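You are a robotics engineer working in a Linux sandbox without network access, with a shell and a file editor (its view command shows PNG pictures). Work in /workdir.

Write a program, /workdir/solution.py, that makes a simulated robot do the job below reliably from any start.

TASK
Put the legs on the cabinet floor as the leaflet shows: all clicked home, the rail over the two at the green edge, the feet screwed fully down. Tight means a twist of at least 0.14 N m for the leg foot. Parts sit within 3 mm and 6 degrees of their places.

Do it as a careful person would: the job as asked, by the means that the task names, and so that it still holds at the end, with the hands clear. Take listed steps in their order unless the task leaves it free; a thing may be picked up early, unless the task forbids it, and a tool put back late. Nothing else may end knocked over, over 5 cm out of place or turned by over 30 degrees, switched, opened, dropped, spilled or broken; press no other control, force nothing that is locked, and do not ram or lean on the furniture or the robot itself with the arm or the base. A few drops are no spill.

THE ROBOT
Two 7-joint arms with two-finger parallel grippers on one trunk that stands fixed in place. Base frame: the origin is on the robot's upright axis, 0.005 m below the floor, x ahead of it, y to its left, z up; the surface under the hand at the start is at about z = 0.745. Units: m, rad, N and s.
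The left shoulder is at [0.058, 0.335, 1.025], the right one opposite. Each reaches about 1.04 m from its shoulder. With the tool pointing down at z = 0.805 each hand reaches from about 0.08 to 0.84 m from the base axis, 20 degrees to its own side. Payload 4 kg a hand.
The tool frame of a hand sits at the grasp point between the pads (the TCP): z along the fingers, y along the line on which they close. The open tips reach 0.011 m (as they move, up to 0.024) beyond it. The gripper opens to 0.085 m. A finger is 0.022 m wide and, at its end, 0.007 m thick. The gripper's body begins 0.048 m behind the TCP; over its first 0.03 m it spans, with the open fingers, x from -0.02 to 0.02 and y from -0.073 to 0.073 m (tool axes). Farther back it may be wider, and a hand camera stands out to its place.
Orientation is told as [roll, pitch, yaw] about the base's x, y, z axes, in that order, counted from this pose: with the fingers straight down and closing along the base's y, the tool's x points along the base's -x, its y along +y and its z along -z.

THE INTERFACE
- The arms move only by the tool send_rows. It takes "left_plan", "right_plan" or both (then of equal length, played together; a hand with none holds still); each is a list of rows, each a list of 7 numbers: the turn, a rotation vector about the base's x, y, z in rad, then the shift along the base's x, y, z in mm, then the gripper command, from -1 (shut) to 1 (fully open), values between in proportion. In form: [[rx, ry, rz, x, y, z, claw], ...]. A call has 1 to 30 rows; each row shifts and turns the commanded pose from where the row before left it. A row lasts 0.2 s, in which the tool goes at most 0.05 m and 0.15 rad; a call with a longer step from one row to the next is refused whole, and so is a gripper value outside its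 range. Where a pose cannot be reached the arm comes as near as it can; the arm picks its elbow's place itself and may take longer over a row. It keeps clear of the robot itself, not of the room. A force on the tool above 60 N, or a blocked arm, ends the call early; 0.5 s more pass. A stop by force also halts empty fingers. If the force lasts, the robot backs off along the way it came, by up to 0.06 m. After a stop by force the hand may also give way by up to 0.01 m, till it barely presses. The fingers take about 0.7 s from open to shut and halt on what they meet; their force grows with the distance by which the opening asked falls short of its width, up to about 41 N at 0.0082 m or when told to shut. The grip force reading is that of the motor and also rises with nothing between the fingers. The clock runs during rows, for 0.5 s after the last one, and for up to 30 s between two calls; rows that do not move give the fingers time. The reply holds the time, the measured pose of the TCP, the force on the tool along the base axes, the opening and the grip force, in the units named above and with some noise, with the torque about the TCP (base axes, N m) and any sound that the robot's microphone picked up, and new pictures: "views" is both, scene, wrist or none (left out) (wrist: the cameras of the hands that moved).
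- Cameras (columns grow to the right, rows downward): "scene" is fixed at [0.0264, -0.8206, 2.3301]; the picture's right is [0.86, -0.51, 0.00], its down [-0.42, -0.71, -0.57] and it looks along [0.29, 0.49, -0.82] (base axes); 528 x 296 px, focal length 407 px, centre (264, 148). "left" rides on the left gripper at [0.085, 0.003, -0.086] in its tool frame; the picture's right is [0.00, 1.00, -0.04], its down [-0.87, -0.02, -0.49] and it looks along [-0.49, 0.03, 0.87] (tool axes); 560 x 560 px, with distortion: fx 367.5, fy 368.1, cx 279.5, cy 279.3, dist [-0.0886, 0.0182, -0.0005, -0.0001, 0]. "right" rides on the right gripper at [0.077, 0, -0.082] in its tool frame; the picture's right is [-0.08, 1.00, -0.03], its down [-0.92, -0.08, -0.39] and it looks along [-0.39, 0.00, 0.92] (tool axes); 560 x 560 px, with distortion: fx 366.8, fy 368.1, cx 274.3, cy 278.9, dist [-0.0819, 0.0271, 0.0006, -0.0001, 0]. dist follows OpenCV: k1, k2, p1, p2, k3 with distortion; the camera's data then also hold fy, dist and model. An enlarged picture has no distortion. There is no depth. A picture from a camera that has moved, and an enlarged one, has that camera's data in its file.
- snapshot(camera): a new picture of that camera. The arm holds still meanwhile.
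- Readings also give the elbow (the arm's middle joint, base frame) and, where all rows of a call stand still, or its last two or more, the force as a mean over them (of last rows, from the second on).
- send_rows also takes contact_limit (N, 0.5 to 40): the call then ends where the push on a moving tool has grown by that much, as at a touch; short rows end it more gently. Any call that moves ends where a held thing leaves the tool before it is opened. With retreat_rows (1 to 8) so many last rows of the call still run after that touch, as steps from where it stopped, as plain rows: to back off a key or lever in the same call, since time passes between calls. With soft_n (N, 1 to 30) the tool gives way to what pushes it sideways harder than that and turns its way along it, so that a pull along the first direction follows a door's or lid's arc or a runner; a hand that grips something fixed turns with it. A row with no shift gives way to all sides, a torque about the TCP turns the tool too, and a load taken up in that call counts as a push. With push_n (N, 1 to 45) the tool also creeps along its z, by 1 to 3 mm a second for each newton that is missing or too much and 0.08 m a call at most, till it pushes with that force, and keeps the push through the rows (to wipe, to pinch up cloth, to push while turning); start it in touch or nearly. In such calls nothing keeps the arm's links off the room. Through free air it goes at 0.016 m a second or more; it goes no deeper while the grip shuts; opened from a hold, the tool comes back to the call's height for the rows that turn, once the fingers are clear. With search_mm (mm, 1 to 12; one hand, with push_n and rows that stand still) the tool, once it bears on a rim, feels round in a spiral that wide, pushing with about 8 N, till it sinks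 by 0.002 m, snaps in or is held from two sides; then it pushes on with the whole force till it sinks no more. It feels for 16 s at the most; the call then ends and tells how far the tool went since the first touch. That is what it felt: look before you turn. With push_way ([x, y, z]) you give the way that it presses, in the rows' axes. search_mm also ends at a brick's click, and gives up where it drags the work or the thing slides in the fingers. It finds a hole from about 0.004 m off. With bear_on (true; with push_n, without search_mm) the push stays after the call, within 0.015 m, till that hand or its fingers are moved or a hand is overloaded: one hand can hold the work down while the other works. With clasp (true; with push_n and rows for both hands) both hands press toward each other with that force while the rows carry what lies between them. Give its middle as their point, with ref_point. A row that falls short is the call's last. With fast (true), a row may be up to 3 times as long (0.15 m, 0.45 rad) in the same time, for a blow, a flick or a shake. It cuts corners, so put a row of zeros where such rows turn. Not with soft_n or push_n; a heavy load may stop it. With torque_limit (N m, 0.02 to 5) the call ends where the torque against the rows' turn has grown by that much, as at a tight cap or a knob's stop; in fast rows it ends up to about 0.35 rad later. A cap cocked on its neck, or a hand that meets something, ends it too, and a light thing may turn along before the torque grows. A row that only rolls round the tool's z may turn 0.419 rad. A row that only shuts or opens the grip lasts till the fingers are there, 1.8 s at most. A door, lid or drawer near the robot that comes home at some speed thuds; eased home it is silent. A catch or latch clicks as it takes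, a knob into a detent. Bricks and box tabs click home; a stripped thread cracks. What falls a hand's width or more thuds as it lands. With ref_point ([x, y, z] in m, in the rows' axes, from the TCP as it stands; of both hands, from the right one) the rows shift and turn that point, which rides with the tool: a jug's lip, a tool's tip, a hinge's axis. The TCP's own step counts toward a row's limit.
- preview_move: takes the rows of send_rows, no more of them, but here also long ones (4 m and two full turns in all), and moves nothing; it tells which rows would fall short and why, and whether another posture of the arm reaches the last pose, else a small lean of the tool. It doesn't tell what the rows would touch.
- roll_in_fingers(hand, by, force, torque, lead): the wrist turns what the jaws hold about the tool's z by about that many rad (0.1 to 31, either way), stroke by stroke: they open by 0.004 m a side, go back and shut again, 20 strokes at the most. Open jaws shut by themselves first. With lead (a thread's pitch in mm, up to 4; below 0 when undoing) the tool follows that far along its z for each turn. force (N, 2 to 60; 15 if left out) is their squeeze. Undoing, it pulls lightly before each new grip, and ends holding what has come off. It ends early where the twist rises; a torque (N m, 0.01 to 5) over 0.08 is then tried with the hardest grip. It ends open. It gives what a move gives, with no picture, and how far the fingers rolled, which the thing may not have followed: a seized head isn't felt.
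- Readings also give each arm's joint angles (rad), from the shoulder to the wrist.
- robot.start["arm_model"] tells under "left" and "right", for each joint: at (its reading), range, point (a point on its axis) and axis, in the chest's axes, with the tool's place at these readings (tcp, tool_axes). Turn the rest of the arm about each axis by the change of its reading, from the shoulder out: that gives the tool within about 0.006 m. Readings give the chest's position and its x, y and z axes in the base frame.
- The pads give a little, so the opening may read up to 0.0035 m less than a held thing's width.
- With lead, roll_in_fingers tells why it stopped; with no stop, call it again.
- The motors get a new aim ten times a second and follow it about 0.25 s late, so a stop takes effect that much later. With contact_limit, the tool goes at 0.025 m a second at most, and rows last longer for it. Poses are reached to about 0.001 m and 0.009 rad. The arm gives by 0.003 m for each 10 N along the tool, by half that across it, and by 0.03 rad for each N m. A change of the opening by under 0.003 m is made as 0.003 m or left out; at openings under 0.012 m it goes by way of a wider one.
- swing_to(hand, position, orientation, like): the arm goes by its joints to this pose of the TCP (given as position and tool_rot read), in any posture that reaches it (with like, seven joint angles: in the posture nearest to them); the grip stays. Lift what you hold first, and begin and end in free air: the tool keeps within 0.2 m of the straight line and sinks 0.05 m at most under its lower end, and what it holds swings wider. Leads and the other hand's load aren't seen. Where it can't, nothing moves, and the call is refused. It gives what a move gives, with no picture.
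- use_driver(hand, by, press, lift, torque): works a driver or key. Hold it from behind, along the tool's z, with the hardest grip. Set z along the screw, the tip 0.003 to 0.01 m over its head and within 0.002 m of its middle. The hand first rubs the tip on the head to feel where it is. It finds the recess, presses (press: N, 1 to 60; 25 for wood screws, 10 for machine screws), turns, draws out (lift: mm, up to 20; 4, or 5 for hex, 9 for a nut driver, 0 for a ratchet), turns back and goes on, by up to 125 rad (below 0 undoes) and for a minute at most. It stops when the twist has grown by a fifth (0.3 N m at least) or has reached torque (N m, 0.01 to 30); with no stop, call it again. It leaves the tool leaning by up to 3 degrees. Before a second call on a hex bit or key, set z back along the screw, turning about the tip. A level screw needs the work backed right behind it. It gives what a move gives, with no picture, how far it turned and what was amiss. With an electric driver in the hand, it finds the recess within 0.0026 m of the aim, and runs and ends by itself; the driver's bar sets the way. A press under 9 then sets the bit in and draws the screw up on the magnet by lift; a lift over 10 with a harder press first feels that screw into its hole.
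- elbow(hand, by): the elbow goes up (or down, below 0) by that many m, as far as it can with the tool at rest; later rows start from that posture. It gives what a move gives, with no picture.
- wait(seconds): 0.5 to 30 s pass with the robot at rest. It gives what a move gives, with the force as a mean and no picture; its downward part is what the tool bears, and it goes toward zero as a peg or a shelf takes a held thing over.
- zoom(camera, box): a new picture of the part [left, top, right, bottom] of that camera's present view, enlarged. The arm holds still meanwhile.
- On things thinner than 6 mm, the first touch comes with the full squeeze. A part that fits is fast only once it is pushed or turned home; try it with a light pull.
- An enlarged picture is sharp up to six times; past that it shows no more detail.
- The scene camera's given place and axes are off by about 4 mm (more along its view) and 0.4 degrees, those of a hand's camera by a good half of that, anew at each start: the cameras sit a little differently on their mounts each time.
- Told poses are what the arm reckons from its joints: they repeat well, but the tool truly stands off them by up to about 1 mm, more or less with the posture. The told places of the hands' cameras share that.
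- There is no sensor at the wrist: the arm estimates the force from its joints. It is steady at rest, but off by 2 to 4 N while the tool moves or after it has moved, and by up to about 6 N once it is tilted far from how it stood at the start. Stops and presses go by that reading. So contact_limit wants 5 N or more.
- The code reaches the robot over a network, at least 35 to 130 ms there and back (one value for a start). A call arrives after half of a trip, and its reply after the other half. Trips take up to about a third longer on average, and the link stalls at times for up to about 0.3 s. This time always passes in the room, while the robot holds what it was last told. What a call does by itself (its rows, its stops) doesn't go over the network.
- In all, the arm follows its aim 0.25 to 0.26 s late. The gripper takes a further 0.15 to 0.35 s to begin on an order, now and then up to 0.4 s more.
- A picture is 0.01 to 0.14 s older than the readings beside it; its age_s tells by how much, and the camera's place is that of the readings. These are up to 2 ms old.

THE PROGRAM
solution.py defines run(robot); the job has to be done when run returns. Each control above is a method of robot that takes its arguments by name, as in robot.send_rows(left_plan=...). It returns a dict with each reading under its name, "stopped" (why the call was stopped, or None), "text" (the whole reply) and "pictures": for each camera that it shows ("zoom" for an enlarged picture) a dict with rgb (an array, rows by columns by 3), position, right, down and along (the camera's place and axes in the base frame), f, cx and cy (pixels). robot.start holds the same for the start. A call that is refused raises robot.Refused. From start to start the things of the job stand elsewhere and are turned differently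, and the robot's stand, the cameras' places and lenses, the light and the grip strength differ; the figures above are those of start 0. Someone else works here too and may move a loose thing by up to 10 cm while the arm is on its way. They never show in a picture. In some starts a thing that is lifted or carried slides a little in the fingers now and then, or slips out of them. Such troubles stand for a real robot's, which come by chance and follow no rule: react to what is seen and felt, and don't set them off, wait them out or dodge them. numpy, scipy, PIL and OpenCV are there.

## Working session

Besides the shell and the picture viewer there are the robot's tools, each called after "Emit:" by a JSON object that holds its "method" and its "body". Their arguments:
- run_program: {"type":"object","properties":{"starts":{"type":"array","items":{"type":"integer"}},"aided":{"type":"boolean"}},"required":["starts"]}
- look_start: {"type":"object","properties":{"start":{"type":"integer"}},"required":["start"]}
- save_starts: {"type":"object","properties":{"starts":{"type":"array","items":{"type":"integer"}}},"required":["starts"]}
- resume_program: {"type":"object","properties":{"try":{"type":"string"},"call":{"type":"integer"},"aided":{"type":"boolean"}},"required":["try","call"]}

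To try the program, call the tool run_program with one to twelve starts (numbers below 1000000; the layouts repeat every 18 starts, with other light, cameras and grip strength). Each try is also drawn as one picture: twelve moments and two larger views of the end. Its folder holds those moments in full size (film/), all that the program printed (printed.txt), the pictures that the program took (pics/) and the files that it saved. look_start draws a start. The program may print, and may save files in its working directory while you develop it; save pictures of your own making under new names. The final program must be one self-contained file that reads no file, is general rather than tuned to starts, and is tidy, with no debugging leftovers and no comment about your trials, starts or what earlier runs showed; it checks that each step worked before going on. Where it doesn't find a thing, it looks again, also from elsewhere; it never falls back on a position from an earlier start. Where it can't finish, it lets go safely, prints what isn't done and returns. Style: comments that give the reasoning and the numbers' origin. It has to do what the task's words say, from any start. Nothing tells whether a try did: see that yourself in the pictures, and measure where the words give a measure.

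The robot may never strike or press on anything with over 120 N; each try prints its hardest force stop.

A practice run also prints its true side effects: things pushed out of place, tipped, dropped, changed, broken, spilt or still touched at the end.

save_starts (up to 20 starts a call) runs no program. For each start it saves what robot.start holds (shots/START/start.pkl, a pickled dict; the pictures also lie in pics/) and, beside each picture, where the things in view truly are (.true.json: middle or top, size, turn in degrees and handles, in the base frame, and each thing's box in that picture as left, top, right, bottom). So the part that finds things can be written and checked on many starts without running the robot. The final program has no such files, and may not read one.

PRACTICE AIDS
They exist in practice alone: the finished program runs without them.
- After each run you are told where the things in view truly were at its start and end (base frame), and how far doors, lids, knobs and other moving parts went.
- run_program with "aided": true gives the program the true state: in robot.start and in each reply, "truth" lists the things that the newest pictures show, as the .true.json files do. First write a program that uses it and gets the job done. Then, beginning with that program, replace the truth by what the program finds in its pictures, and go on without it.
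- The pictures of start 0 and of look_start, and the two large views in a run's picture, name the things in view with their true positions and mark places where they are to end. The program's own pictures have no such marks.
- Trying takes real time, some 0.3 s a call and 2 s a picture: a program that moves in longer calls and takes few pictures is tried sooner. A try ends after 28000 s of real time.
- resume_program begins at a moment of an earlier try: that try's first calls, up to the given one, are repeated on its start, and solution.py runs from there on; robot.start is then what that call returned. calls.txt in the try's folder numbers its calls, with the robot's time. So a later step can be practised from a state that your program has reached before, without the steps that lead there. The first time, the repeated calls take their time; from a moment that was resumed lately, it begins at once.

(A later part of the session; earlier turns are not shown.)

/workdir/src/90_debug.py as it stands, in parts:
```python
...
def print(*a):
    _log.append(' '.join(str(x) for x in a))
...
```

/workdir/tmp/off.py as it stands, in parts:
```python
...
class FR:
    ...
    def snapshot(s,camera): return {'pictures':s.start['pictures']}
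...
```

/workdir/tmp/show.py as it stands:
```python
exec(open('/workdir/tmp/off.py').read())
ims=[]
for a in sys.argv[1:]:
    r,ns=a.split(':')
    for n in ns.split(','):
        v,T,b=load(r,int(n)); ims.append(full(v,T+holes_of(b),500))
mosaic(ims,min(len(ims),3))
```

Emit:
{"method": "run_program", "body": {"starts": [9,10,11,12,14,15,16,17,18,19,20,21], "aided": true}}

```text
start 9: the program ran to its end; ended at 1489 s after 663 calls; force stops 0; side effects: none; picture: runs/018_start9/film.png
truly, at the start (base frame, m): plinth rail middle [0.515, -0.351, 0.749], turned -11.0 degrees; knock-in leg holder middle [0.723, 0.342, 0.755], turned 40.0 degrees; knock-in leg holder middle [0.502, -0.248, 0.755], turned -89.0 degrees; knock-in leg holder middle [0.588, 0.35, 0.755], turned 42.0 degrees; knock-in leg holder middle [0.581, -0.271, 0.755], turned -107.0 degrees; cabinet leg middle [0.82, 0.23, 0.759], turned 179.0 degrees; cabinet leg middle [0.764, -0.218, 0.759], turned 160.0 degrees; cabinet leg middle [0.862, 0.34, 0.759], turned 32.0 degrees; cabinet leg middle [0.677, -0.279, 0.791], turned -75.0 degrees; leg foot middle [0.469, 0.379, 0.755], turned -117.0 degrees; leg foot middle [0.568, -0.444, 0.755], turned 92.0 degrees; leg foot middle [0.671, 0.456, 0.755], turned 28.0 degrees; leg foot middle [0.879, -0.243, 0.755], turned 19.0 degrees; cabinet floor panel middle [0.562, 0.051, 0.749], turned -93.0 degrees
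truly, at the end (base frame, m): plinth rail middle [0.47, 0.061, 0.836], turned 86.0 degrees; knock-in leg holder middle [0.66, 0.174, 0.765], turned 86.0 degrees; knock-in leg holder middle [0.643, -0.078, 0.765], turned -94.0 degrees; knock-in leg holder middle [0.461, -0.066, 0.765], turned -94.0 degrees; knock-in leg holder middle [0.478, 0.187, 0.765], turned -94.0 degrees; cabinet leg middle [0.478, 0.187, 0.816], turned -70.0 degrees; cabinet leg middle [0.643, -0.078, 0.816], turned 79.0 degrees; cabinet leg middle [0.66, 0.174, 0.816], turned -19.0 degrees; leg foot middle [0.478, 0.187, 0.866], turned 32.0 degrees; leg foot middle [0.643, -0.078, 0.866], turned -53.0 degrees; leg foot middle [0.66, 0.174, 0.866], turned 164.0 degrees
Looking again, because the fingers missed the holder.
Looking again, because the leg does not go into its place.
All parts are home and the feet are tight. cpu 82

start 10: the program ran to its end; ended at 1386 s after 554 calls; force stops 0; side effects: none; picture: runs/018_start10/film.png
truly, at the start (base frame, m): plinth rail middle [0.657, -0.533, 0.756], turned 174.0 degrees; knock-in leg holder middle [0.498, 0.448, 0.763], turned -92.0 degrees; knock-in leg holder middle [0.642, 0.303, 0.763], turned -67.0 degrees; knock-in leg holder middle [0.615, 0.404, 0.763], turned -143.0 degrees; knock-in leg holder middle [0.581, -0.357, 0.763], turned -169.0 degrees; cabinet leg middle [0.934, 0.245, 0.767], turned -31.0 degrees; cabinet leg middle [0.712, -0.285, 0.767], turned -30.0 degrees; cabinet leg middle [0.869, 0.369, 0.767], turned 92.0 degrees; cabinet leg middle [0.82, -0.368, 0.767], turned 109.0 degrees; leg foot middle [0.482, -0.391, 0.763], turned 175.0 degrees; leg foot middle [0.47, 0.286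, 0.763], turned 30.0 degrees; leg foot middle [0.519, -0.263, 0.763], turned 107.0 degrees; leg foot middle [0.699, -0.363, 0.763], turned -92.0 degrees; cabinet floor panel middle [0.624, -0.015, 0.757], turned -88.0 degrees
truly, at the end (base frame, m): plinth rail middle [0.531, -0.019, 0.846], turned -88.0 degrees; knock-in leg holder middle [0.525, 0.111, 0.773], turned -88.0 degrees; knock-in leg holder middle [0.713, 0.119, 0.773], turned -88.0 degrees; knock-in leg holder middle [0.535, -0.149, 0.773], turned 92.0 degrees; cabinet leg middle [0.713, 0.119, 0.825], turned 93.0 degrees; cabinet leg middle [0.535, -0.149, 0.825], turned 44.0 degrees; cabinet leg middle [0.525, 0.111, 0.825], turned -129.0 degrees; leg foot middle [0.535, -0.149, 0.877], turned 146.0 degrees; leg foot middle [0.713, 0.119, 0.877], turned -145.0 degrees; leg foot middle [0.525, 0.111, 0.877], turned 170.0 degrees
Looking again, because the fingers met something on their way to the rail.
All parts are home and the feet are tight. cpu 55

start 11: the program ran to its end; ended at 1399 s after 540 calls; force stops 0; side effects: none; picture: runs/018_start11/film.png
truly, at the start (base frame, m): plinth rail middle [0.579, -0.359, 0.751], turned 12.0 degrees; knock-in leg holder middle [0.525, 0.344, 0.757], turned 36.0 degrees; knock-in leg holder middle [0.46, -0.238, 0.757], turned -142.0 degrees; knock-in leg holder middle [0.634, 0.507, 0.757], turned 32.0 degrees; knock-in leg holder middle [0.514, 0.454, 0.757], turned -126.0 degrees; cabinet leg middle [0.749, 0.349, 0.76], turned 38.0 degrees; cabinet leg middle [0.827, -0.197, 0.76], turned -44.0 degrees; cabinet leg middle [0.785, 0.469, 0.76], turned 68.0 degrees; cabinet leg middle [0.856, -0.326, 0.76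], turned -3.0 degrees; leg foot middle [0.64, 0.322, 0.757], turned 102.0 degrees; leg foot middle [0.632, -0.191, 0.757], turned -100.0 degrees; leg foot middle [0.564, -0.263, 0.757], turned -120.0 degrees; leg foot middle [0.569, -0.432, 0.757], turned -96.0 degrees; cabinet floor panel middle [0.616, 0.077, 0.752], turned -93.0 degrees
truly, at the end (base frame, m): plinth rail middle [0.512, 0.101, 0.831], turned 73.0 degrees; knock-in leg holder middle [0.478, -0.009, 0.767], turned -108.0 degrees; knock-in leg holder middle [0.706, 0.161, 0.767], turned -108.0 degrees; knock-in leg holder middle [0.637, -0.059, 0.767], turned -108.0 degrees; knock-in leg holder middle [0.548, 0.211, 0.767], turned -108.0 degrees; cabinet leg middle [0.637, -0.059, 0.813], turned 133.0 degrees; cabinet leg middle [0.706, 0.161, 0.813], turned -139.0 degrees; cabinet leg middle [0.478, -0.009, 0.813], turned 117.0 degrees; leg foot middle [0.706, 0.161, 0.858], turned 4.0 degrees; leg foot middle [0.637, -0.059, 0.858], turned -171.0 degrees; leg foot middle [0.548, 0.211, 0.858], turned -115.0 degrees
Looking again, because the panel is no longer where it was.
All parts are home and the feet are tight. cpu 56

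start 12: the program ran to its end; ended at 1391 s after 560 calls; force stops 0; side effects: none; picture: runs/018_start12/film.png
truly, at the start (base frame, m): plinth rail middle [0.697, -0.424, 0.741], turned -5.0 degrees; knock-in leg holder middle [0.55, -0.262, 0.747], turned -2.0 degrees; knock-in leg holder middle [0.413, -0.244, 0.747], turned -170.0 degrees; knock-in leg holder middle [0.645, 0.46, 0.747], turned 158.0 degrees; knock-in leg holder middle [0.457, -0.339, 0.747], turned 111.0 degrees; cabinet leg middle [0.678, 0.319, 0.751], turned 175.0 degrees; cabinet leg middle [0.755, -0.264, 0.751], turned -25.0 degrees; cabinet leg middle [0.727, 0.438, 0.751], turned 81.0 degrees; cabinet leg middle [0.894, -0.304, 0.751], turned -173.0 degrees; leg foot middle [0.471, 0.479, 0.747], turned -30.0 degrees; leg foot middle [0.403, 0.391, 0.747], turned -118.0 degrees; leg foot middle [0.543, 0.29, 0.747], turned 34.0 degrees; leg foot middle [0.662, -0.234, 0.747], turned 114.0 degrees; cabinet floor panel middle [0.569, 0.038, 0.741], turned -92.0 degrees
truly, at the end (base frame, m): plinth rail middle [0.476, 0.044, 0.824], turned 84.0 degrees; knock-in leg holder middle [0.488, 0.164, 0.757], turned 84.0 degrees; knock-in leg holder middle [0.662, 0.146, 0.757], turned -96.0 degrees; knock-in leg holder middle [0.636, -0.095, 0.757], turned 84.0 degrees; knock-in leg holder middle [0.463, -0.076, 0.757], turned 84.0 degrees; cabinet leg middle [0.636, -0.095, 0.805], turned 105.0 degrees; cabinet leg middle [0.662, 0.146, 0.805], turned -127.0 degrees; cabinet leg middle [0.463, -0.076, 0.805], turned -117.0 degrees; leg foot middle [0.662, 0.146, 0.853], turned -165.0 degrees; leg foot middle [0.463, -0.076, 0.853], turned 79.0 degrees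; leg foot middle [0.488, 0.164, 0.853], turned -86.0 degrees; leg foot middle [0.636, -0.095, 0.853], turned 26.0 degrees
Looking again, because the fingers missed the holder.
All parts are home and the feet are tight. cpu 50

start 14: the program ran to its end; ended at 1138 s after 471 calls; force stops 0; side effects: none; picture: runs/018_start14/film.png
truly, at the start (base frame, m): plinth rail middle [0.644, -0.518, 0.759], turned -169.0 degrees; knock-in leg holder middle [0.62, 0.303, 0.766], turned 84.0 degrees; knock-in leg holder middle [0.433, -0.323, 0.766], turned -80.0 degrees; knock-in leg holder middle [0.731, 0.146, 0.766], turned -92.0 degrees; knock-in leg holder middle [0.518, -0.331, 0.766], turned -94.0 degrees; cabinet leg middle [0.72, 0.306, 0.769], turned 101.0 degrees; cabinet leg middle [0.771, -0.281, 0.769], turned -105.0 degrees; cabinet leg middle [0.673, 0.432, 0.769], turned -30.0 degrees; cabinet leg middle [0.692, -0.406, 0.769], turned 85.0 degrees; leg foot middle [0.434, 0.441, 0.766], turned 62.0 degrees; leg foot middle [0.599, -0.277, 0.766], turned 173.0 degrees; leg foot middle [0.435, 0.257, 0.766], turned 99.0 degrees; leg foot middle [0.549, -0.435, 0.766], turned -101.0 degrees; cabinet floor panel middle [0.532, -0.018, 0.76], turned -87.0 degrees
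truly, at the end (base frame, m): plinth rail middle [0.44, -0.023, 0.848], turned -87.0 degrees; knock-in leg holder middle [0.446, -0.151, 0.776], turned 93.0 degrees; knock-in leg holder middle [0.434, 0.106, 0.776], turned -87.0 degrees; knock-in leg holder middle [0.619, 0.115, 0.776], turned -87.0 degrees; knock-in leg holder middle [0.631, -0.142, 0.776], turned -87.0 degrees; cabinet leg middle [0.446, -0.151, 0.827], turned 43.0 degrees; cabinet leg middle [0.434, 0.106, 0.827], turned -31.0 degrees; cabinet leg middle [0.619, 0.115, 0.827], turned 70.0 degrees; cabinet leg middle [0.631, -0.142, 0.827], turned 97.0 degrees; leg foot middle [0.619, 0.115, 0.878], turned 145.0 degrees; leg foot middle [0.446, -0.151, 0.878], turned -21.0 degrees; leg foot middle [0.434, 0.106, 0.878], turned -130.0 degrees; leg foot middle [0.631, -0.142, 0.878], turned 80.0 degrees
All parts are home and the feet are tight. cpu 36

start 15: the program ran to its end; ended at 1164 s after 676 calls; force stops 0; side effects: none; picture: runs/018_start15/film.png
truly, at the start (base frame, m): plinth rail middle [0.538, -0.492, 0.746], turned 19.0 degrees; knock-in leg holder middle [0.541, 0.256, 0.752], turned 96.0 degrees; knock-in leg holder middle [0.632, 0.262, 0.752], turned 38.0 degrees; knock-in leg holder middle [0.762, -0.371, 0.752], turned -50.0 degrees; knock-in leg holder middle [0.509, -0.332, 0.752], turned 73.0 degrees; cabinet leg middle [0.824, 0.222, 0.755], turned 62.0 degrees; cabinet leg middle [0.695, -0.311, 0.755], turned -98.0 degrees; cabinet leg middle [0.609, 0.367, 0.755], turned -67.0 degrees; cabinet leg middle [0.88, -0.357, 0.755], turned -81.0 degrees; leg foot middle [0.484, 0.352, 0.752], turned 68.0 degrees; leg foot middle [0.699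, 0.218, 0.752], turned -137.0 degrees; leg foot middle [0.419, -0.362, 0.752], turned 131.0 degrees; leg foot middle [0.605, -0.301, 0.752], turned 34.0 degrees; cabinet floor panel middle [0.566, -0.051, 0.746], turned -100.0 degrees
truly, at the end (base frame, m): plinth rail middle [0.483, -0.038, 0.826], turned 80.0 degrees; knock-in leg holder middle [0.462, -0.151, 0.761], turned 80.0 degrees; knock-in leg holder middle [0.668, 0.049, 0.761], turned 80.0 degrees; knock-in leg holder middle [0.503, 0.078, 0.761], turned 80.0 degrees; knock-in leg holder middle [0.628, -0.18, 0.761], turned 80.0 degrees; cabinet leg middle [0.462, -0.151, 0.808], turned 46.0 degrees; cabinet leg middle [0.668, 0.049, 0.808], turned 150.0 degrees; cabinet leg middle [0.503, 0.078, 0.808], turned 153.0 degrees; leg foot middle [0.484, 0.352, 0.752], turned 68.0 degrees; leg foot middle [0.699, 0.218, 0.752], turned -137.0 degrees; leg foot middle [0.419, -0.362, 0.752], turned 131.0 degrees; leg foot middle [0.605, -0.301, 0.752], turned 34.0 degrees
Looking again, because the fingers met something on their way to the holder.
Looking again, because the rail stands 5 mm over its seat.
Looking again, because no rail is to be seen.
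Looking again, because no rail is to be seen.
Looking again, because no rail is to be seen.
Looking again, because no rail is to be seen.
Looking again, because no rail is to be seen.
Looking again, because no rail is to be seen.
Not done: the rail at (0, -90) mm from the panel's middle. cpu 147

start 16: the program ran to its end; ended at 1201 s after 497 calls; force stops 0; side effects: none; picture: runs/018_start16/film.png
truly, at the start (base frame, m): plinth rail middle [0.603, -0.463, 0.757], turned 19.0 degrees; knock-in leg holder middle [0.463, 0.487, 0.764], turned 74.0 degrees; knock-in leg holder middle [0.446, -0.298, 0.764], turned -15.0 degrees; knock-in leg holder middle [0.583, 0.271, 0.764], turned -52.0 degrees; knock-in leg holder middle [0.417, 0.276, 0.764], turned 37.0 degrees; cabinet leg middle [0.716, 0.24, 0.767], turned -52.0 degrees; cabinet leg middle [0.818, -0.213, 0.767], turned -166.0 degrees; cabinet leg middle [0.741, 0.403, 0.767], turned 92.0 degrees; cabinet leg middle [0.834, -0.353, 0.767], turned 75.0 degrees; leg foot middle [0.571, -0.33, 0.764], turned -64.0 degrees; leg foot middle [0.65, -0.267, 0.764], turned -77.0 degrees; leg foot middle [0.376, 0.395, 0.764], turned 4.0 degrees; leg foot middle [0.723, -0.339, 0.764], turned -79.0 degrees; cabinet floor panel middle [0.572, -0.021, 0.757], turned -86.0 degrees; leaflet middle [0.92, 0.054, 0.871], turned -83.0 degrees
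truly, at the end (base frame, m): plinth rail middle [0.476, -0.028, 0.849], turned 94.0 degrees; knock-in leg holder middle [0.485, -0.164, 0.774], turned -86.0 degrees; knock-in leg holder middle [0.679, -0.149, 0.774], turned -86.0 degrees; knock-in leg holder middle [0.66, 0.12, 0.774], turned -86.0 degrees; knock-in leg holder middle [0.465, 0.106, 0.774], turned 94.0 degrees; cabinet leg middle [0.679, -0.149, 0.828], turned 180.0 degrees; cabinet leg middle [0.465, 0.106, 0.828], turned -62.0 degrees; cabinet leg middle [0.66, 0.12, 0.828], turned 90.0 degrees; cabinet leg middle [0.485, -0.164, 0.828], turned 66.0 degrees; leg foot middle [0.679, -0.149, 0.881], turned 126.0 degrees; leg foot middle [0.485, -0.164, 0.881], turned 153.0 degrees; leg foot middle [0.465, 0.106, 0.881], turned 134.0 degrees; leg foot middle [0.66, 0.12, 0.881], turned 98.0 degrees
All parts are home and the feet are tight. cpu 37

start 17: the program ran to its end; ended at 1303 s after 555 calls; force stops 0; side effects: none; picture: runs/018_start17/film.png
truly, at the start (base frame, m): plinth rail middle [0.61, -0.53, 0.748], turned 25.0 degrees; knock-in leg holder middle [0.523, 0.304, 0.755], turned -11.0 degrees; knock-in leg holder middle [0.438, -0.307, 0.755], turned -109.0 degrees; knock-in leg holder middle [0.708, -0.356, 0.755], turned -160.0 degrees; knock-in leg holder middle [0.487, 0.413, 0.755], turned -88.0 degrees; cabinet leg middle [0.675, 0.229, 0.759], turned 49.0 degrees; cabinet leg middle [0.905, -0.32, 0.759], turned -103.0 degrees; cabinet leg middle [0.744, 0.349, 0.759], turned -11.0 degrees; cabinet leg middle [0.844, -0.3, 0.792], turned -96.0 degrees; leg foot middle [0.567, -0.304, 0.755], turned -2.0 degrees; leg foot middle [0.565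, 0.21, 0.755], turned -173.0 degrees; leg foot middle [0.622, 0.368, 0.755], turned 83.0 degrees; leg foot middle [0.574, -0.41, 0.755], turned -88.0 degrees; cabinet floor panel middle [0.597, -0.043, 0.749], turned -95.0 degrees
truly, at the end (base frame, m): plinth rail middle [0.504, -0.036, 0.838], turned 85.0 degrees; knock-in leg holder middle [0.515, 0.095, 0.765], turned 85.0 degrees; knock-in leg holder middle [0.68, -0.182, 0.765], turned -95.0 degrees; knock-in leg holder middle [0.492, -0.165, 0.765], turned -95.0 degrees; cabinet leg middle [0.492, -0.165, 0.817], turned 41.0 degrees; cabinet leg middle [0.68, -0.182, 0.817], turned -88.0 degrees; leg foot middle [0.68, -0.182, 0.869], turned 144.0 degrees; leg foot middle [0.492, -0.165, 0.869], turned 90.0 degrees
Looking again, because the holder does not sit right in the fingers.
All parts are home and the feet are tight. cpu 57

start 18: the program ran to its end; ended at 1607 s after 690 calls; force stops 0; side effects: none; picture: runs/018_start18/film.png
truly, at the start (base frame, m): plinth rail middle [0.587, -0.36, 0.755], turned 177.0 degrees; knock-in leg holder middle [0.593, -0.097, 0.761], turned -74.0 degrees; knock-in leg holder middle [0.452, -0.17, 0.761], turned -23.0 degrees; knock-in leg holder middle [0.579, 0.592, 0.761], turned -55.0 degrees; knock-in leg holder middle [0.474, 0.431, 0.761], turned -87.0 degrees; cabinet leg middle [0.746, 0.481, 0.765], turned -178.0 degrees; cabinet leg middle [0.712, -0.068, 0.796], turned -75.0 degrees; cabinet leg middle [0.592, 0.467, 0.765], turned 37.0 degrees; cabinet leg middle [0.834, -0.13, 0.765], turned -23.0 degrees; leg foot middle [0.559, -0.203, 0.761], turned 117.0 degrees; leg foot middle [0.365, 0.441, 0.761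], turned -82.0 degrees; leg foot middle [0.403, 0.564, 0.761], turned 22.0 degrees; leg foot middle [0.719, -0.197, 0.761], turned -176.0 degrees; cabinet floor panel middle [0.551, 0.15, 0.755], turned -86.0 degrees
truly, at the end (base frame, m): plinth rail middle [0.452, 0.147, 0.839], turned -92.0 degrees; knock-in leg holder middle [0.624, 0.017, 0.771], turned -92.0 degrees; knock-in leg holder middle [0.448, 0.024, 0.771], turned -92.0 degrees; knock-in leg holder middle [0.633, 0.262, 0.771], turned -92.0 degrees; knock-in leg holder middle [0.457, 0.269, 0.771], turned -92.0 degrees; cabinet leg middle [0.448, 0.024, 0.82], turned -75.0 degrees; cabinet leg middle [0.457, 0.269, 0.82], turned -64.0 degrees; cabinet leg middle [0.624, 0.017, 0.82], turned 158.0 degrees; cabinet leg middle [0.633, 0.262, 0.82], turned 88.0 degrees; leg foot middle [0.624, 0.017, 0.868], turned 76.0 degrees; leg foot middle [0.448, 0.024, 0.868], turned 166.0 degrees; leg foot middle [0.457, 0.269, 0.868], turned 158.0 degrees
Looking again, because the fingers missed the holder.
Looking again, because the leg slipped out of the fingers.
Looking again, because the panel is no longer where it was.
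All parts are home and the feet are tight. cpu 92

start 19: the program ran to its end; ended at 1230 s after 509 calls; force stops 0; side effects: none; picture: runs/018_start19/film.png
truly, at the start (base frame, m): plinth rail middle [0.564, -0.431, 0.749], turned -6.0 degrees; knock-in leg holder middle [0.784, -0.325, 0.756], turned -66.0 degrees; knock-in leg holder middle [0.418, -0.25, 0.756], turned 173.0 degrees; knock-in leg holder middle [0.684, 0.327, 0.756], turned -62.0 degrees; knock-in leg holder middle [0.804, 0.416, 0.756], turned 126.0 degrees; cabinet leg middle [0.826, 0.274, 0.76], turned -134.0 degrees; cabinet leg middle [0.745, -0.175, 0.759], turned 97.0 degrees; cabinet leg middle [0.565, 0.391, 0.76], turned 174.0 degrees; cabinet leg middle [0.663, -0.298, 0.794], turned -75.0 degrees; leg foot middle [0.405, 0.473, 0.756], turned 168.0 degrees; leg foot middle [0.574, -0.324, 0.756], turned 129.0 degrees; leg foot middle [0.433, 0.377, 0.756], turned 62.0 degrees; leg foot middle [0.527, -0.233, 0.756], turned 18.0 degrees; cabinet floor panel middle [0.557, 0.034, 0.75], turned -92.0 degrees
truly, at the end (base frame, m): plinth rail middle [0.463, 0.039, 0.84], turned 88.0 degrees; knock-in leg holder middle [0.467, 0.17, 0.767], turned -92.0 degrees; knock-in leg holder middle [0.658, 0.163, 0.767], turned -92.0 degrees; knock-in leg holder middle [0.457, -0.095, 0.767], turned 88.0 degrees; cabinet leg middle [0.467, 0.17, 0.819], turned 43.0 degrees; cabinet leg middle [0.658, 0.163, 0.819], turned -70.0 degrees; leg foot middle [0.467, 0.17, 0.872], turned -129.0 degrees; leg foot middle [0.658, 0.163, 0.872], turned -116.0 degrees
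All parts are home and the feet are tight. cpu 52

start 20: the program ran to its end; ended at 1183 s after 481 calls; force stops 0; side effects: none; picture: runs/018_start20/film.png
truly, at the start (base frame, m): plinth rail middle [0.54, -0.532, 0.759], turned -23.0 degrees; knock-in leg holder middle [0.597, 0.297, 0.765], turned 149.0 degrees; knock-in leg holder middle [0.504, -0.645, 0.765], turned -69.0 degrees; knock-in leg holder middle [0.486, 0.303, 0.765], turned 90.0 degrees; knock-in leg holder middle [0.546, 0.193, 0.765], turned -12.0 degrees; cabinet leg middle [0.836, 0.128, 0.768], turned 42.0 degrees; cabinet leg middle [0.727, -0.373, 0.768], turned 159.0 degrees; cabinet leg middle [0.726, 0.204, 0.768], turned 111.0 degrees; cabinet leg middle [0.787, -0.47, 0.768], turned -18.0 degrees; leg foot middle [0.445, 0.201, 0.765], turned 11.0 degrees; leg foot middle [0.629, -0.394, 0.765], turned -87.0 degrees; leg foot middle [0.504, -0.379, 0.765], turned -107.0 degrees; leg foot middle [0.44, -0.414, 0.765], turned 34.0 degrees; cabinet floor panel middle [0.566, -0.122, 0.759], turned -93.0 degrees
truly, at the end (base frame, m): plinth rail middle [0.479, -0.115, 0.843], turned 86.0 degrees; knock-in leg holder middle [0.664, -0.005, 0.775], turned 86.0 degrees; knock-in leg holder middle [0.47, -0.239, 0.775], turned -94.0 degrees; knock-in leg holder middle [0.487, 0.007, 0.775], turned 86.0 degrees; knock-in leg holder middle [0.647, -0.251, 0.775], turned -94.0 degrees; cabinet leg middle [0.647, -0.251, 0.824], turned 110.0 degrees; cabinet leg middle [0.487, 0.007, 0.824], turned -137.0 degrees; cabinet leg middle [0.664, -0.005, 0.824], turned 59.0 degrees; cabinet leg middle [0.47, -0.239, 0.824], turned -55.0 degrees; leg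 foot middle [0.47, -0.239, 0.873], turned 41.0 degrees; leg foot middle [0.647, -0.251, 0.873], turned 11.0 degrees; leg foot middle [0.664, -0.005, 0.873], turned -104.0 degrees; leg foot middle [0.487, 0.007, 0.873], turned 169.0 degrees
All parts are home and the feet are tight. cpu 35

start 21: the program ran to its end; ended at 1289 s after 472 calls; force stops 0; side effects: none; picture: runs/018_start21/film.png
truly, at the start (base frame, m): plinth rail middle [0.587, -0.459, 0.757], turned 179.0 degrees; knock-in leg holder middle [0.841, -0.296, 0.764], turned 68.0 degrees; knock-in leg holder middle [0.442, -0.237, 0.764], turned 88.0 degrees; knock-in leg holder middle [0.639, 0.355, 0.764], turned -77.0 degrees; knock-in leg holder middle [0.669, -0.193, 0.764], turned -175.0 degrees; cabinet leg middle [0.726, 0.347, 0.768], turned -88.0 degrees; cabinet leg middle [0.844, -0.166, 0.768], turned 39.0 degrees; cabinet leg middle [0.697, 0.456, 0.768], turned 14.0 degrees; cabinet leg middle [0.689, -0.285, 0.768], turned -15.0 degrees; leg foot middle [0.515, 0.496, 0.764], turned 5.0 degrees; leg foot middle [0.56, -0.196, 0.764], turned -103.0 degrees; leg foot middle [0.538, 0.369, 0.764], turned -85.0 degrees; leg foot middle [0.448, 0.401, 0.764], turned 84.0 degrees; cabinet floor panel middle [0.584, 0.086, 0.758], turned -88.0 degrees
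truly, at the end (base frame, m): plinth rail middle [0.491, 0.082, 0.846], turned -88.0 degrees; knock-in leg holder middle [0.496, -0.047, 0.774], turned -88.0 degrees; knock-in leg holder middle [0.682, -0.041, 0.774], turned 92.0 degrees; knock-in leg holder middle [0.487, 0.211, 0.774], turned -88.0 degrees; cabinet leg middle [0.487, 0.211, 0.825], turned 31.0 degrees; cabinet leg middle [0.682, -0.041, 0.825], turned 140.0 degrees; leg foot middle [0.673, 0.218, 0.877], turned 119.0 degrees; leg foot middle [0.682, -0.041, 0.877], turned 59.0 degrees; leg foot middle [0.496, -0.047, 0.877], turned 172.0 degrees
All parts are home and the feet are tight. cpu 44
```

```bash
cd /workdir; ./lg 018 11 190 | grep -B16 -A6 'panel is no longer' | grep -v settle; echo; echo ==== 18;  ./lg 018 18 190 | grep -B14 -A3 'panel is no longer' | grep -v settle
```

```text
[374] in hand foot 0.84 (0.3 -0.2 0.2 0.0 0.0 -0.0) firm 0.84 slid 0.88 (-0.1 -0.1 0.6 0.0 0.4 0.0) ERR [1.2 -0.3 1.3] tilt 0.3/0
[374] track panel [-0.372 1.142] -0.043 [0.836 0.838 0.836]
[377] lower True 7.5 [0.747 -0.445] [1. 0.8 1.4] []
[377] short 7.5
[377] short 7.5
[377] short 7.5
[380] FINISH 882.0 left foot (-125, -90)
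[382] track panel [-0.178 0.25 ] -0.041 [0.880 0.883 0.883]
[382] height foot (-125, -90) 0.822 [-0.3 -0.4 6.7] ERR [-0.3 0.2 -1. ] tilt 0.1/0
[384] grasp [-0.081 -0.311 -0.506 ]
[386] screw 16.2 [0.545 0.210 0.883] [-0.22 -0.23 -0.04] []
[387] screw the twist at the wrist rose to the torque asked for 3.8 [0.544 0.210 0.883] [0.07 0.07 0. ] []
[388] screw the twist at the wrist rose to the torque asked for 0.017 [0.544 0.210 0.884 ] [-0.13 0.15 -0.04] []
[393] track panel [-2.5 -2.5] -1.468 [0.236 0.258 0.276]
Looking again, because the panel is no longer where it was.
[430] residual [-0.932 0.719 1.460]
[442] track panel [3.8 -3.2] -0.352 [0.803 0.802 0.802]
PARTS f[0.568 -0.433 0.758]T0 placed {('foot', (-125, -90))}
[442] FINISH 1083.0 left foot (-125, -90)
[445] residual [0.7 -1.6 -0.8]
[447] track panel [0.124 0.862] -0.081 [0.880 0.887 0.887 ]

==== 18
[499] lower True 7.9 [-0.026 -0.091] [-0.6 0.7 0.9] []
[499] short 7.9
[499] short 7.9
[499] short 7.9
[502] FINISH 958.0 left foot (-125, -90)
[506] track panel [0.127 -0.099] 0.020 [0.971 0.971 0.971]
[506] height foot (-125, -90) 0.891 [0.7 -0.1 8.8] ERR [0.3 -0.4 1.1] tilt 0.2/0
[508] grasp [-0.163 0.350 0.216]
[510] screw 16.8 [0.453 0.266 0.893] [-0.06 -0.06 -0.03] []
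[511] screw the twist at the wrist rose to the torque asked for 3.0 [0.454 0.267 0.894] [0.07 0.13 -0.03] []
[512] screw the twist at the wrist rose to the torque asked for 0.017 [0.455 0.268 0.894] [-0.06 -0.02 0.06] []
[517] track panel [8.6 4.2] 3.4 [0.256 0.310 0.333]
Looking again, because the panel is no longer where it was.
[522] residual [-0.623 0.672 -1.223]
[545] residual [-0. -0.1 1.6]
[548] residual [-0.373 1.314 0.818]
```

```bash
cd /workdir && for s in 9 10 11 12 14 15 16 17 18 19 20 21; do echo -n "$s: "; grep -c search_mm runs/018_start$s/log.txt | tr '\n' ' '; grep 'track panel' runs/018_start$s/log.txt | sed -E 's/\[ +/[/g; s/[][]/ /g' | awk '{d=sqrt($4*$4+$5*$5); if (d>1.5) printf "(#%s %.1fmm %.1fdeg) ", $1,d,$6}'; echo; done; ./lg 018 9 190 | grep -B44 -A3 'does not go' | grep -v -e settle -e 'track' -e '\] short'
```

```text
9: 4 (#146 4.1mm 0.0deg) (#210 2.6mm -0.0deg) (#220 3.4mm -0.0deg) (#240 1.8mm -0.1deg) (#250 2.7mm 0.6deg) (#324 4.2mm -0.0deg) (#366 1.7mm -0.0deg) (#376 2.1mm -0.0deg) (#419 2.1mm -0.2deg) (#456 1.8mm 0.2deg) (#464 2.2mm -0.1deg) 
10: 1 (#182 2.0mm 0.0deg) (#192 2.8mm -0.2deg) (#371 5.4mm -0.1deg) 
11: 1 (#182 1.9mm -0.2deg) (#212 1.8mm 0.1deg) (#316 2.0mm -0.2deg) (#335 11.4mm -4.8deg) (#364 1.8mm -1.6deg) (#393 3.5mm -1.5deg) (#442 5.0mm -0.4deg) (#491 1.6mm -0.2deg) 
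12: 0 (#482 7.7mm -3.8deg) 
14: 0 (#313 1.5mm -0.3deg) (#398 1.9mm -0.1deg) 
15: 1 (#229 2.0mm -0.1deg) (#283 1.7mm 0.1deg) (#333 1.6mm -0.1deg) (#341 2.0mm 0.1deg) (#417 4.8mm -0.2deg) (#469 5.7mm 0.0deg) (#622 3.9mm 0.0deg) (#671 4.0mm -0.0deg) 
16: 1 (#106 2.2mm -0.0deg) (#116 3.2mm 0.1deg) (#128 1.7mm -0.1deg) (#137 4.9mm 0.1deg) (#151 2.6mm 0.1deg) (#171 2.1mm 0.0deg) (#182 2.8mm 0.0deg) (#321 1.5mm 0.0deg) 
17: 0 (#278 2.5mm 0.2deg) (#299 2.3mm 0.1deg) (#309 1.6mm -0.1deg) (#394 1.5mm -0.1deg) 
18: 1 (#190 5.8mm 0.1deg) (#222 1.5mm 0.1deg) (#237 1.6mm -0.2deg) (#298 3.9mm -0.2deg) (#420 2.1mm 0.0deg) (#430 2.0mm 0.0deg) (#517 9.6mm 3.4deg) (#569 4.2mm -0.4deg) (#665 1.5mm -0.0deg) 
19: 0 (#136 3.0mm -0.2deg) (#326 1.7mm 0.0deg) (#336 2.3mm -0.1deg) (#354 1.8mm 0.0deg) (#482 2.1mm -0.0deg) 
20: 0 
21: 1 (#134 2.3mm -0.0deg) (#148 2.2mm 0.1deg) (#157 4.1mm -0.0deg) (#180 1.6mm 0.2deg) (#265 2.3mm 0.4deg) (#275 2.2mm -0.3deg) (#314 1.7mm 0.0deg) (#445 1.9mm -0.0deg) 
[230] height holder (125, -90) 0.907 [0.726 0.137 0.373 ] ERR [-0.2 0.2 0.3] tilt 0.1/0
[230] PLAN 393.1 right leg [0.678 -0.278 0.791] slant 15.0 to (-125, 90) cost -15.8
[234] look again leg 0.999 1.0 [-0.055 -0.847 0. ] 0.138
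[236] grasp [-0.478 -0.569 -0.653]
[238] gap 0.033 0.033 [1.4 -1.4 0.8]
[240] in hand leg 1.00 (1.2 0.2 7.0 -0.0 -7.8 -0.0) firm 0.00 slid 0.65 (0.5 0.1 1.8 -0.2 3.9 -0.2) ERR [0.6 0.2 10.4] tilt 7.5/0
[241] residual [-0.1 -0.3 2.6]
[244] lower True 29.0 [0.734 0.198] [-0.1 -1.2 1.4] []
[245] push 10 {'soft_n': 3} [0.655 0.167 0.887] [-0.2 -2.3 9.1] []
[246] ease 1 True [0.654 0.166 0.887] [0. -0.7 0.6] []
[247] push 10 {'search_mm': 5} [0.651 0.173 0.879] [2.5 -5. 1.4] []
[248] ease 1 True [0.651 0.173 0.879] [0.7 -1.2 1.1] []
[250] in hand leg 0.93 (-0.0 0.3 6.7 -0.3 -5.9 -0.7) firm 0.54 slid 0.59 (0.7 0.2 0.6 -0.2 -0.1 -0.6) ERR [1.2 1.6 10. ] tilt 13.5/9
[251] residual [0.3 -1. 3.5]
[254] lower True 29.9 [0.638 0.431] [0.8 -1. 1.6] []
[255] push 10 {'soft_n': 3} [0.648 0.167 0.893] [-0.6 -4.1 8.6] []
[256] ease 1 True [0.648 0.167 0.893] [1.1 -1.9 1.9] []
[257] STOPPED it sank and bears again, or is held from two sides
[257] push 10 {'search_mm': 5} it sank and bears again, or is held from two sides [0.643 0.168 0.876] [1.1 -0.8 1.1] []
[258] ease 1 True [0.643 0.168 0.876 ] [1.1 -0.3 0.9] []
[260] in hand leg 0.79 (0.2 -0.1 0.2 0.0 -0.1 0.0) firm 0.79 slid 0.83 (-0.5 -0.0 1.2 -0.0 -0.8 -0.2) ERR [1.3 1.3 11.3] tilt 13.6/9
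[261] residual [0.9 0.2 3.4]
[264] lower True 29.7 [0.172 -0.122] [0.1 -2.9 1.9] []
[265] push 10 {'soft_n': 3} [0.647 0.166 0.893 ] [-1.3 -3. 8.5] []
[266] ease 1 True [0.647 0.166 0.892] [0.7 -1. 1. ] []
[267] STOPPED it sank and bears again, or is held from two sides
[267] push 10 {'search_mm': 5} it sank and bears again, or is held from two sides [0.647 0.166 0.875] [0.5 -0.7 0.5] []
[268] ease 1 True [0.647 0.166 0.875] [0.7 -0.6 0.3] []
Looking again, because the leg does not go into its place.
[277] residual [1.2 -1. -1.7]
[302] residual [0.8 -1.2 1.6]
```

```bash
cd /workdir && sed -n 383,391p runs/018_start11/calls.txt | cut -c1-220; grep -h 'screw' runs/018_start11/log.txt | cut -c1-140 | sed 's/the twist at the wrist rose to the//'; grep -A1 -m1 '\[240\] in hand' runs/018_start9/log.txt | tail -1;  grep -A1 '\[250\] in hand' runs/018_start9/log.txt | tail -1; grep -B3 -A3 'does not sit right' runs/018_start17/log.txt | cut -c1-200
```

```text
383 885.8 s send_rows
384 889.0 s send_rows
385 889.8 s send_rows
386 957.1 s roll_in_fingers
387 996.9 s roll_in_fingers
388 1008.7 s roll_in_fingers
389 1010.1 s send_rows
390 1011.5 s send_rows
391 1012.7 s send_rows
[328] screw None 15.7 [0.7052 0.1881 0.8862] [ 0.05 -0.15  0.  ] []
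[329] screw  torque asked for 4.3 [0.7052 0.1874 0.8866] [ 0.18  0.11 -0.13] []
[330] screw  torque asked for 0.0 [0.7056 0.1863 0.8873] [-0.05 -0.24 -0.06] []
[357] screw None 15.4 [ 0.6732 -0.0453  0.8838] [ 0.17  0.19 -0.1 ] []
[358] screw  torque asked for 4.7 [ 0.6737 -0.0445  0.8825] [ 0.24  0.19 -0.04] []
[359] screw  torque asked for 0.017 [ 0.6738 -0.0441  0.8826] [ 0.08  0.12 -0.05] []
[386] screw None 16.2 [0.5451 0.2106 0.8834] [-0.22 -0.23 -0.04] []
[387] screw  torque asked for 3.8 [0.5442 0.2105 0.8838] [0.07 0.07 0.  ] []
[388] screw  torque asked for 0.017 [0.5444 0.2105 0.884 ] [-0.13  0.15 -0.04] []
[451] screw  torque asked for 0.035 [0.5454 0.2107 0.8815] [-0.05 -0.07  0.04] []
[452] screw  torque asked for 0.017 [0.5457 0.2106 0.882 ] [ 0.07 -0.1  -0.02] []
[480] screw None 16.1 [ 0.4779 -0.0113  0.885 ] [ 0.06  0.04 -0.06] []
[481] screw  torque asked for 4.0 [ 0.4782 -0.0106  0.8847] [ 0.16  0.2  -0.06] []
[482] screw  torque asked for 0.017 [ 0.4785 -0.0103  0.8849] [-0.02  0.27 -0.01] []
      pic 021_load
      pic 023_load
[160] residual [ 1.6  0.3 -0.4]
[162] in hand holder 0.35 (-6.7 -0.1 12.3 0.1 4.5 -0.2) firm 0.15 slid 0.00 (-0.5 0.1 0.3 -0.1 -0.7 -1.0) ERR [-12.2  -4.4 -18.2] tilt 102.7/73
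      pic 015_load
Looking again, because the holder does not sit right in the fingers.
[170] residual [-1.6  0.4 -1.5]
[215] residual [1.7 0.4 0.4]
      views 016_survey
```

```bash
cd /workdir && python3 tmp/show.py 018_start9:21,23 018_start17:15; ./lg 018 17 190 | sed -n '/\[150\]/,/\[260\]/p' | grep -v -e settle -e residual | head -30;  ./lg 018 17 190 | grep -e PLAN -e PARTS | head -12
```

```text
PARTS h[0.486 0.413 0.755]T0 h[0.438 -0.306 0.755]T0 h[0.707 -0.355 0.755]T0 h[0.523 0.304 0.744]T180 l[0.674 0.228 0.759]T86 l[0.743 0.348 0.759]T86 l[0.843 -0.3 0.792]T0 l[0.904 -0.32 0.75
[89] PLAN 156.1 right holder [0.706 -0.355 0.755] slant 0.0 to (125, 90) cost -16.4
[108] PLAN 196.2 left holder [0.437 -0.305 0.755] slant 7.5 to (-125, 90) cost -15.6
[131] PLAN 231.0 left holder [0.486 0.412 0.755] slant -7.5 to (125, -90) cost -13.6
[152] PLAN 259.4 left holder [0.522 0.303 0.744] slant 142.5 to [0.546 0.081 0.784 ] cost 9.8
PARTS h[0.521 0.076 0.775]T0 l[0.674 0.228 0.759]T86 l[0.743 0.348 0.759]T86 l[0.843 -0.3 0.792]T0 l[0.904 -0.32 0.759]T87 r[0.61 -0.529 0.75 ]T3 f[0.573 -0.41 0.755]T0 f[0.566 -0.303 0.755]
[217] PLAN 366.9 left holder [0.520 0.075 0.774] slant 0.0 to (-125, -90) cost -13.1
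[239] PLAN 410.4 right leg [0.843 -0.299 0.792] slant 15.0 to (125, 90) cost -16.4
[260] PLAN 444.0 right leg [0.674 0.228 0.758] slant -60.0 to (-125, 90) cost -13.0
[289] PLAN 494.2 left leg [0.743 0.348 0.758] slant -67.5 to (125, -90) cost -9.9
[320] PLAN 541.4 right leg [0.904 -0.32 0.758] slant -90.0 to [0.566 -0.040 0.778] cost 6.2
[337] PLAN 575.0 left leg [0.566 -0.040 0.778] slant -60.0 to (-125, -90) cost -10.2
```

View /workdir/tmp/a.png

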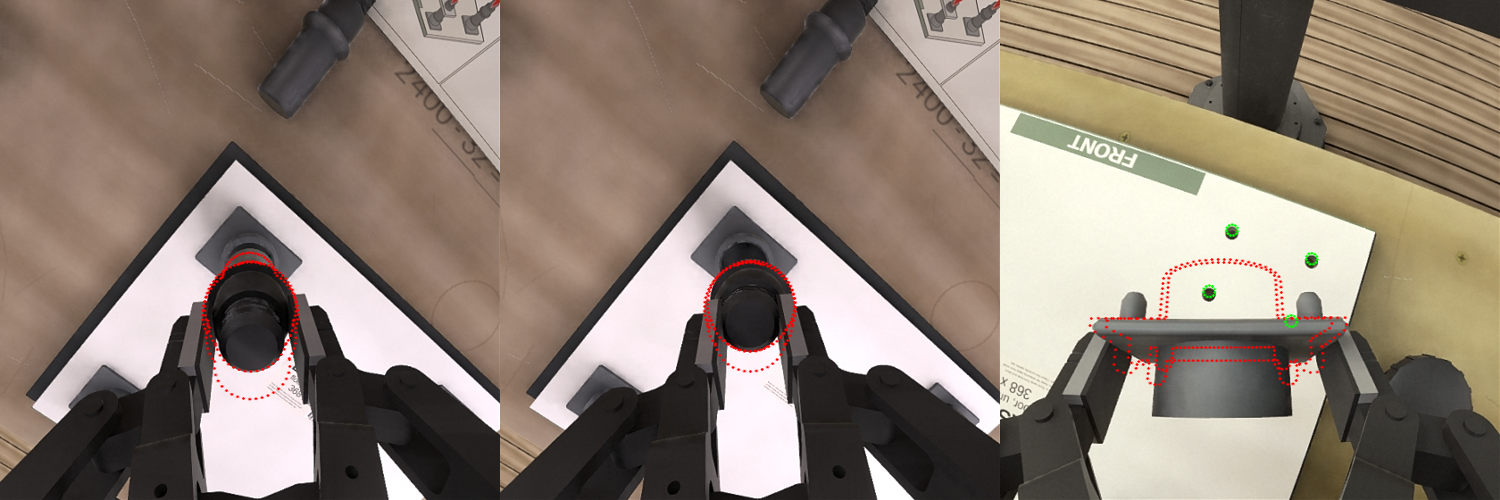

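```bash
cd /workdir && cat > solution.py <<'EOF'
import numpy as np
def run(robot):
    def state():
        T={}
        for c in ('scene','left'):
            for t in robot.snapshot(camera=c).get('truth') or []:
                T[(t['name'],tuple(t['centre']))]=t
        return [(t['name'][-4:],t['centre'],t['yaw']) for t in T.values() if t['name']=='plinth rail' or (t['name']=='leg foot' and abs(t['centre'][0]-0.545)<0.02 and abs(t['centre'][1]-0.21)<0.02)]
    print(state())
    for T in (0.07,0.16,0.16,0.2,0.2,0.25,0.25,0.3,0.34):
        r=robot.roll_in_fingers(hand='left',by=31,torque=T,lead=2.3)
        print(T,r['stopped'],r.get('fingers rolled'),r['left_torque'],r['time'],state())
    print(r['text'][-500:])
EOF
```

```text
(no output)
```

Emit:
{"method": "resume_program", "body": {"try": "018_start11", "call": 386, "aided": true}}

```text
start 11: the program ran to its end; ended at 1101 s after 29 calls; force stops 0; side effects: none; picture: runs/019_start11/film.png
truly, at the start (base frame, m): plinth rail middle [0.579, -0.359, 0.751], turned 12.0 degrees; knock-in leg holder middle [0.525, 0.344, 0.757], turned 36.0 degrees; knock-in leg holder middle [0.46, -0.238, 0.757], turned -142.0 degrees; knock-in leg holder middle [0.634, 0.507, 0.757], turned 32.0 degrees; knock-in leg holder middle [0.514, 0.454, 0.757], turned -126.0 degrees; cabinet leg middle [0.749, 0.349, 0.76], turned 38.0 degrees; cabinet leg middle [0.827, -0.197, 0.76], turned -44.0 degrees; cabinet leg middle [0.785, 0.469, 0.76], turned 68.0 degrees; cabinet leg middle [0.856, -0.326, 0.76], turned -3.0 degrees; leg foot middle [0.64, 0.322, 0.757], turned 102.0 degrees; leg foot middle [0.632, -0.191, 0.757], turned -100.0 degrees; leg foot middle [0.564, -0.263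, 0.757], turned -120.0 degrees; leg foot middle [0.569, -0.432, 0.757], turned -96.0 degrees; cabinet floor panel middle [0.616, 0.077, 0.752], turned -93.0 degrees
truly, at the end (base frame, m): plinth rail middle [0.501, 0.108, 0.831], turned 65.0 degrees; knock-in leg holder middle [0.453, 0.004, 0.767], turned -115.0 degrees; knock-in leg holder middle [0.701, 0.143, 0.767], turned -115.0 degrees; knock-in leg holder middle [0.551, 0.213, 0.767], turned -115.0 degrees; cabinet leg middle [0.55, 0.213, 0.813], turned -125.0 degrees; cabinet leg middle [0.701, 0.143, 0.813], turned -147.0 degrees; cabinet leg middle [0.453, 0.004, 0.813], turned 110.0 degrees; leg foot middle [0.701, 0.143, 0.858], turned -3.0 degrees; leg foot middle [0.55, 0.213, 0.859], turned -121.0 degrees; leg foot middle [0.569, -0.432, 0.757], turned -96.0 degrees; cabinet floor panel middle [0.577, 0.073, 0.752], turned -115.0 degrees; leaflet middle [0.929, 0.097, 0.868], turned -97.0 degrees
[('rail', [0.525, 0.096, 0.831], 81.0), ('foot', [0.544, 0.21, 0.86], 112.0)]
0.07 the twist at the wrist rose to the torque asked for 3.368 [-0.15, -0.05, 0.03] 995.2 [('rail', [0.525, 0.096, 0.831], 81.0), ('foot', [0.545, 0.21, 0.859], -88.0)]
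0.16 the twist at the wrist rose to the torque asked for 0.035 [0.09, 0.06, 0.0] 1008.3 [('rail', [0.525, 0.096, 0.831], 81.0), ('foot', [0.545, 0.21, 0.859], -97.0)]
0.16 the twist at the wrist rose to the torque asked for 0.035 [-0.05, -0.21, -0.07] 1021.5 [('rail', [0.525, 0.096, 0.831], 81.0), ('foot', [0.545, 0.21, 0.859], -101.0)]
0.2 the twist at the wrist rose to the torque asked for 0.035 [-0.13, 0.08, -0.03] 1034.8 [('rail', [0.525, 0.096, 0.831], 81.0), ('foot', [0.545, 0.21, 0.859], -105.0)]
0.2 the twist at the wrist rose to the torque asked for 0.035 [0.11, 0.18, -0.05] 1048.0 [('rail', [0.525, 0.096, 0.831], 81.0), ('foot', [0.545, 0.21, 0.859], -106.0)]
0.25 the twist at the wrist rose to the torque asked for 0.035 [0.07, -0.08, -0.1] 1060.9 [('rail', [0.519, 0.099, 0.831], 77.0), ('foot', [0.545, 0.211, 0.859], -108.0)]
0.25 the twist at the wrist rose to the torque asked for 0.017 [0.0, -0.05, -0.1] 1073.9 [('rail', [0.515, 0.102, 0.831], 74.0), ('foot', [0.547, 0.213, 0.859], -112.0)]
0.3 the twist at the wrist rose to the torque asked for 0.035 [0.06, -0.13, -0.07] 1087.0 [('rail', [0.507, 0.105, 0.831], 70.0), ('foot', [0.548, 0.213, 0.859], -117.0)]
0.34 the twist at the wrist rose to the torque asked for 0.035 [-0.03, -0.09, 0.05] 1100.2 [('rail', [0.501, 0.108, 0.831], 65.0), ('foot', [0.55, 0.213, 0.859], -121.0)]
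ool_rot: [-0.002, 0.004, 2.59]
right_contact_force: [-0.3, -0.8, 0.0]
right_mean force: [-0.24, -0.74, -0.03]
right_torque: [0.12, -0.06, 0.04]
right_finger_gap: 0.0851
right_grip_force: 0.0
right_joint angles: [-0.538, 0.105, 0.037, 1.637, -0.005, 1.396, 0.024]
right_elbow: [0.095, -0.3571, 1.443]
chest position: [-0.0001, -0.0001, 1.0246]
chest axes: [[1.0, 0.0, 0.0], [0.0, 1.0, 0.0], [0.0, 0.0, 1.0]]
fingers rolled: 0.035
strokes: 2
stopped: the twist at the wrist rose to the torque asked for
```

```bash
cd /workdir && grep -h -A1 'height rail' runs/018_start*/log.txt runs/017_start*/log.txt | grep height | sed -E 's/ +/ /g' | cut -c1-130; grep -A1 'height rail' runs/018_start15/log.txt | tail -1; grep 'placed?' runs/018_start15/log.txt | tail -7 | tr '\n' ' '; grep -B1 'patch' runs/018_start17/log.txt | head -40 | grep -A1 180 | cut -c1-250
```

```text
[387] height rail (0, -90) 0.8932 [ 1.4698 -0.2482 1.2925] ERR [ 0.8 -1. 1.7] tilt 0.8/0
 pic 045_height
[306] height rail (0, -90) 0.8486 [1.6 0. 2.1] ERR [-0.8 -0.6 2.2] tilt 0.3/0
 pic 041_height
[393] height rail (0, -90) 0.9002 [ 1.5 -0.1 1.6] ERR [-0.1 -0.5 2.1] tilt 0.2/0
 pic 046_height
[304] height rail (0, -90) 0.9316 [0.8 0.8 2.7] ERR [-0.7 -0.5 2.3] tilt 0.6/0
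 pic 041_height
[368] height rail (0, -90) 0.8534 [2.4 0.1 4.6] ERR [1.7 1.6 4.9] tilt 0.8/0
 pic 043_height
[329] height rail (0, -90) 0.9223 [0.9 0.3 1.6] ERR [ 0.6 -0.8 2.1] tilt 0.2/0
 pic 043_height
[386] height rail (0, -90) 0.9091 [ 0.61 -0.3335 0.9169] ERR [-1.3 -0.5 1. ] tilt 0.2/0
 pic 045_height
[457] height rail (0, -90) 0.865 [0.4 0.7 1.5] ERR [-0.4 -0.6 1.9] tilt 0.3/0
 pic 047_height
[344] height rail (0, -90) 0.8691 [0.47 0.4956 1.2278] ERR [ 0.3 -0.5 1.6] tilt 0.1/0
 pic 047_height
[320] height rail (0, -90) 0.8562 [0.7754 0.009 0.9562] ERR [-0.1 0. 0.7] tilt 0.1/0
 pic 043_height
[304] height rail (0, -90) 0.9167 [0.8 1.2 1.7] ERR [-0.1 -0.8 1.4] tilt 0.3/0
 pic 041_height
[494] height rail (0, -90) 0.8722 [1.7 0.6 3.1] ERR [1.6 2. 3.5] tilt 0.6/0
 pic 055_height
[311] height rail (0, -90) 0.8438 [0.9778 0.2791 0.9362] ERR [0.2 0.2 1. ] tilt 0.2/0
 pic 041_height
[324] height rail (0, -90) 0.8356 [-0.1453 0.6252 0.7943] ERR [ 0.1 -0.2 1.3] tilt 0.4/0
 pic 043_height
[325] height rail (0, -90) 0.9163 [0.5 0.8 1.7] ERR [ 0.6 -0.3 1.3] tilt 0.3/0
 pic 043_height
[389] height rail (0, -90) 0.8588 [1.3139 0.382 0.7513] ERR [0.2 0.6 1.2] tilt 0.0/0
 pic 046_height
[318] height rail (0, -90) 0.911 [-0.0289 0.8682 0.725 ] ERR [-0.2 -0.3 0.7] tilt 0.3/0
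 pic 043_height
[541] height rail (0, -90) 0.8584 [-0.1968 0.6817 1.1116] ERR [ 0. -0.2 1.4] tilt 0.5/0
 pic 048_height
      pic 043_height
[165] placed? holder (-125, 90) 0.0857 [417] placed? rail (0, -90) 0.2988 [469] placed? rail (0, -90) 0.2955 [518] placed? rail (0, -90) 0.3047 [572] placed? rail (0, -90) 0.2998 [622] placed? rail (0, -90) 0.2986 [671] placed? rail (0, -90) 0.3017 [89]     [('holder', 0, 0.77), ('holder', 0, 0.77), ('holder', 126, 0.37), ('holder', 180, 0.77), ('holder', 180, 0.77), ('foot', 53, 0.44), ('foot', 55, 0.44), ('foot', 91, 0.36), ('foot', 100, 0.37), ('foot', 170, 0.45)]
[89] patch [0.5135 0.2971 0.7375] 0.6526 187 0.7715 holder
```

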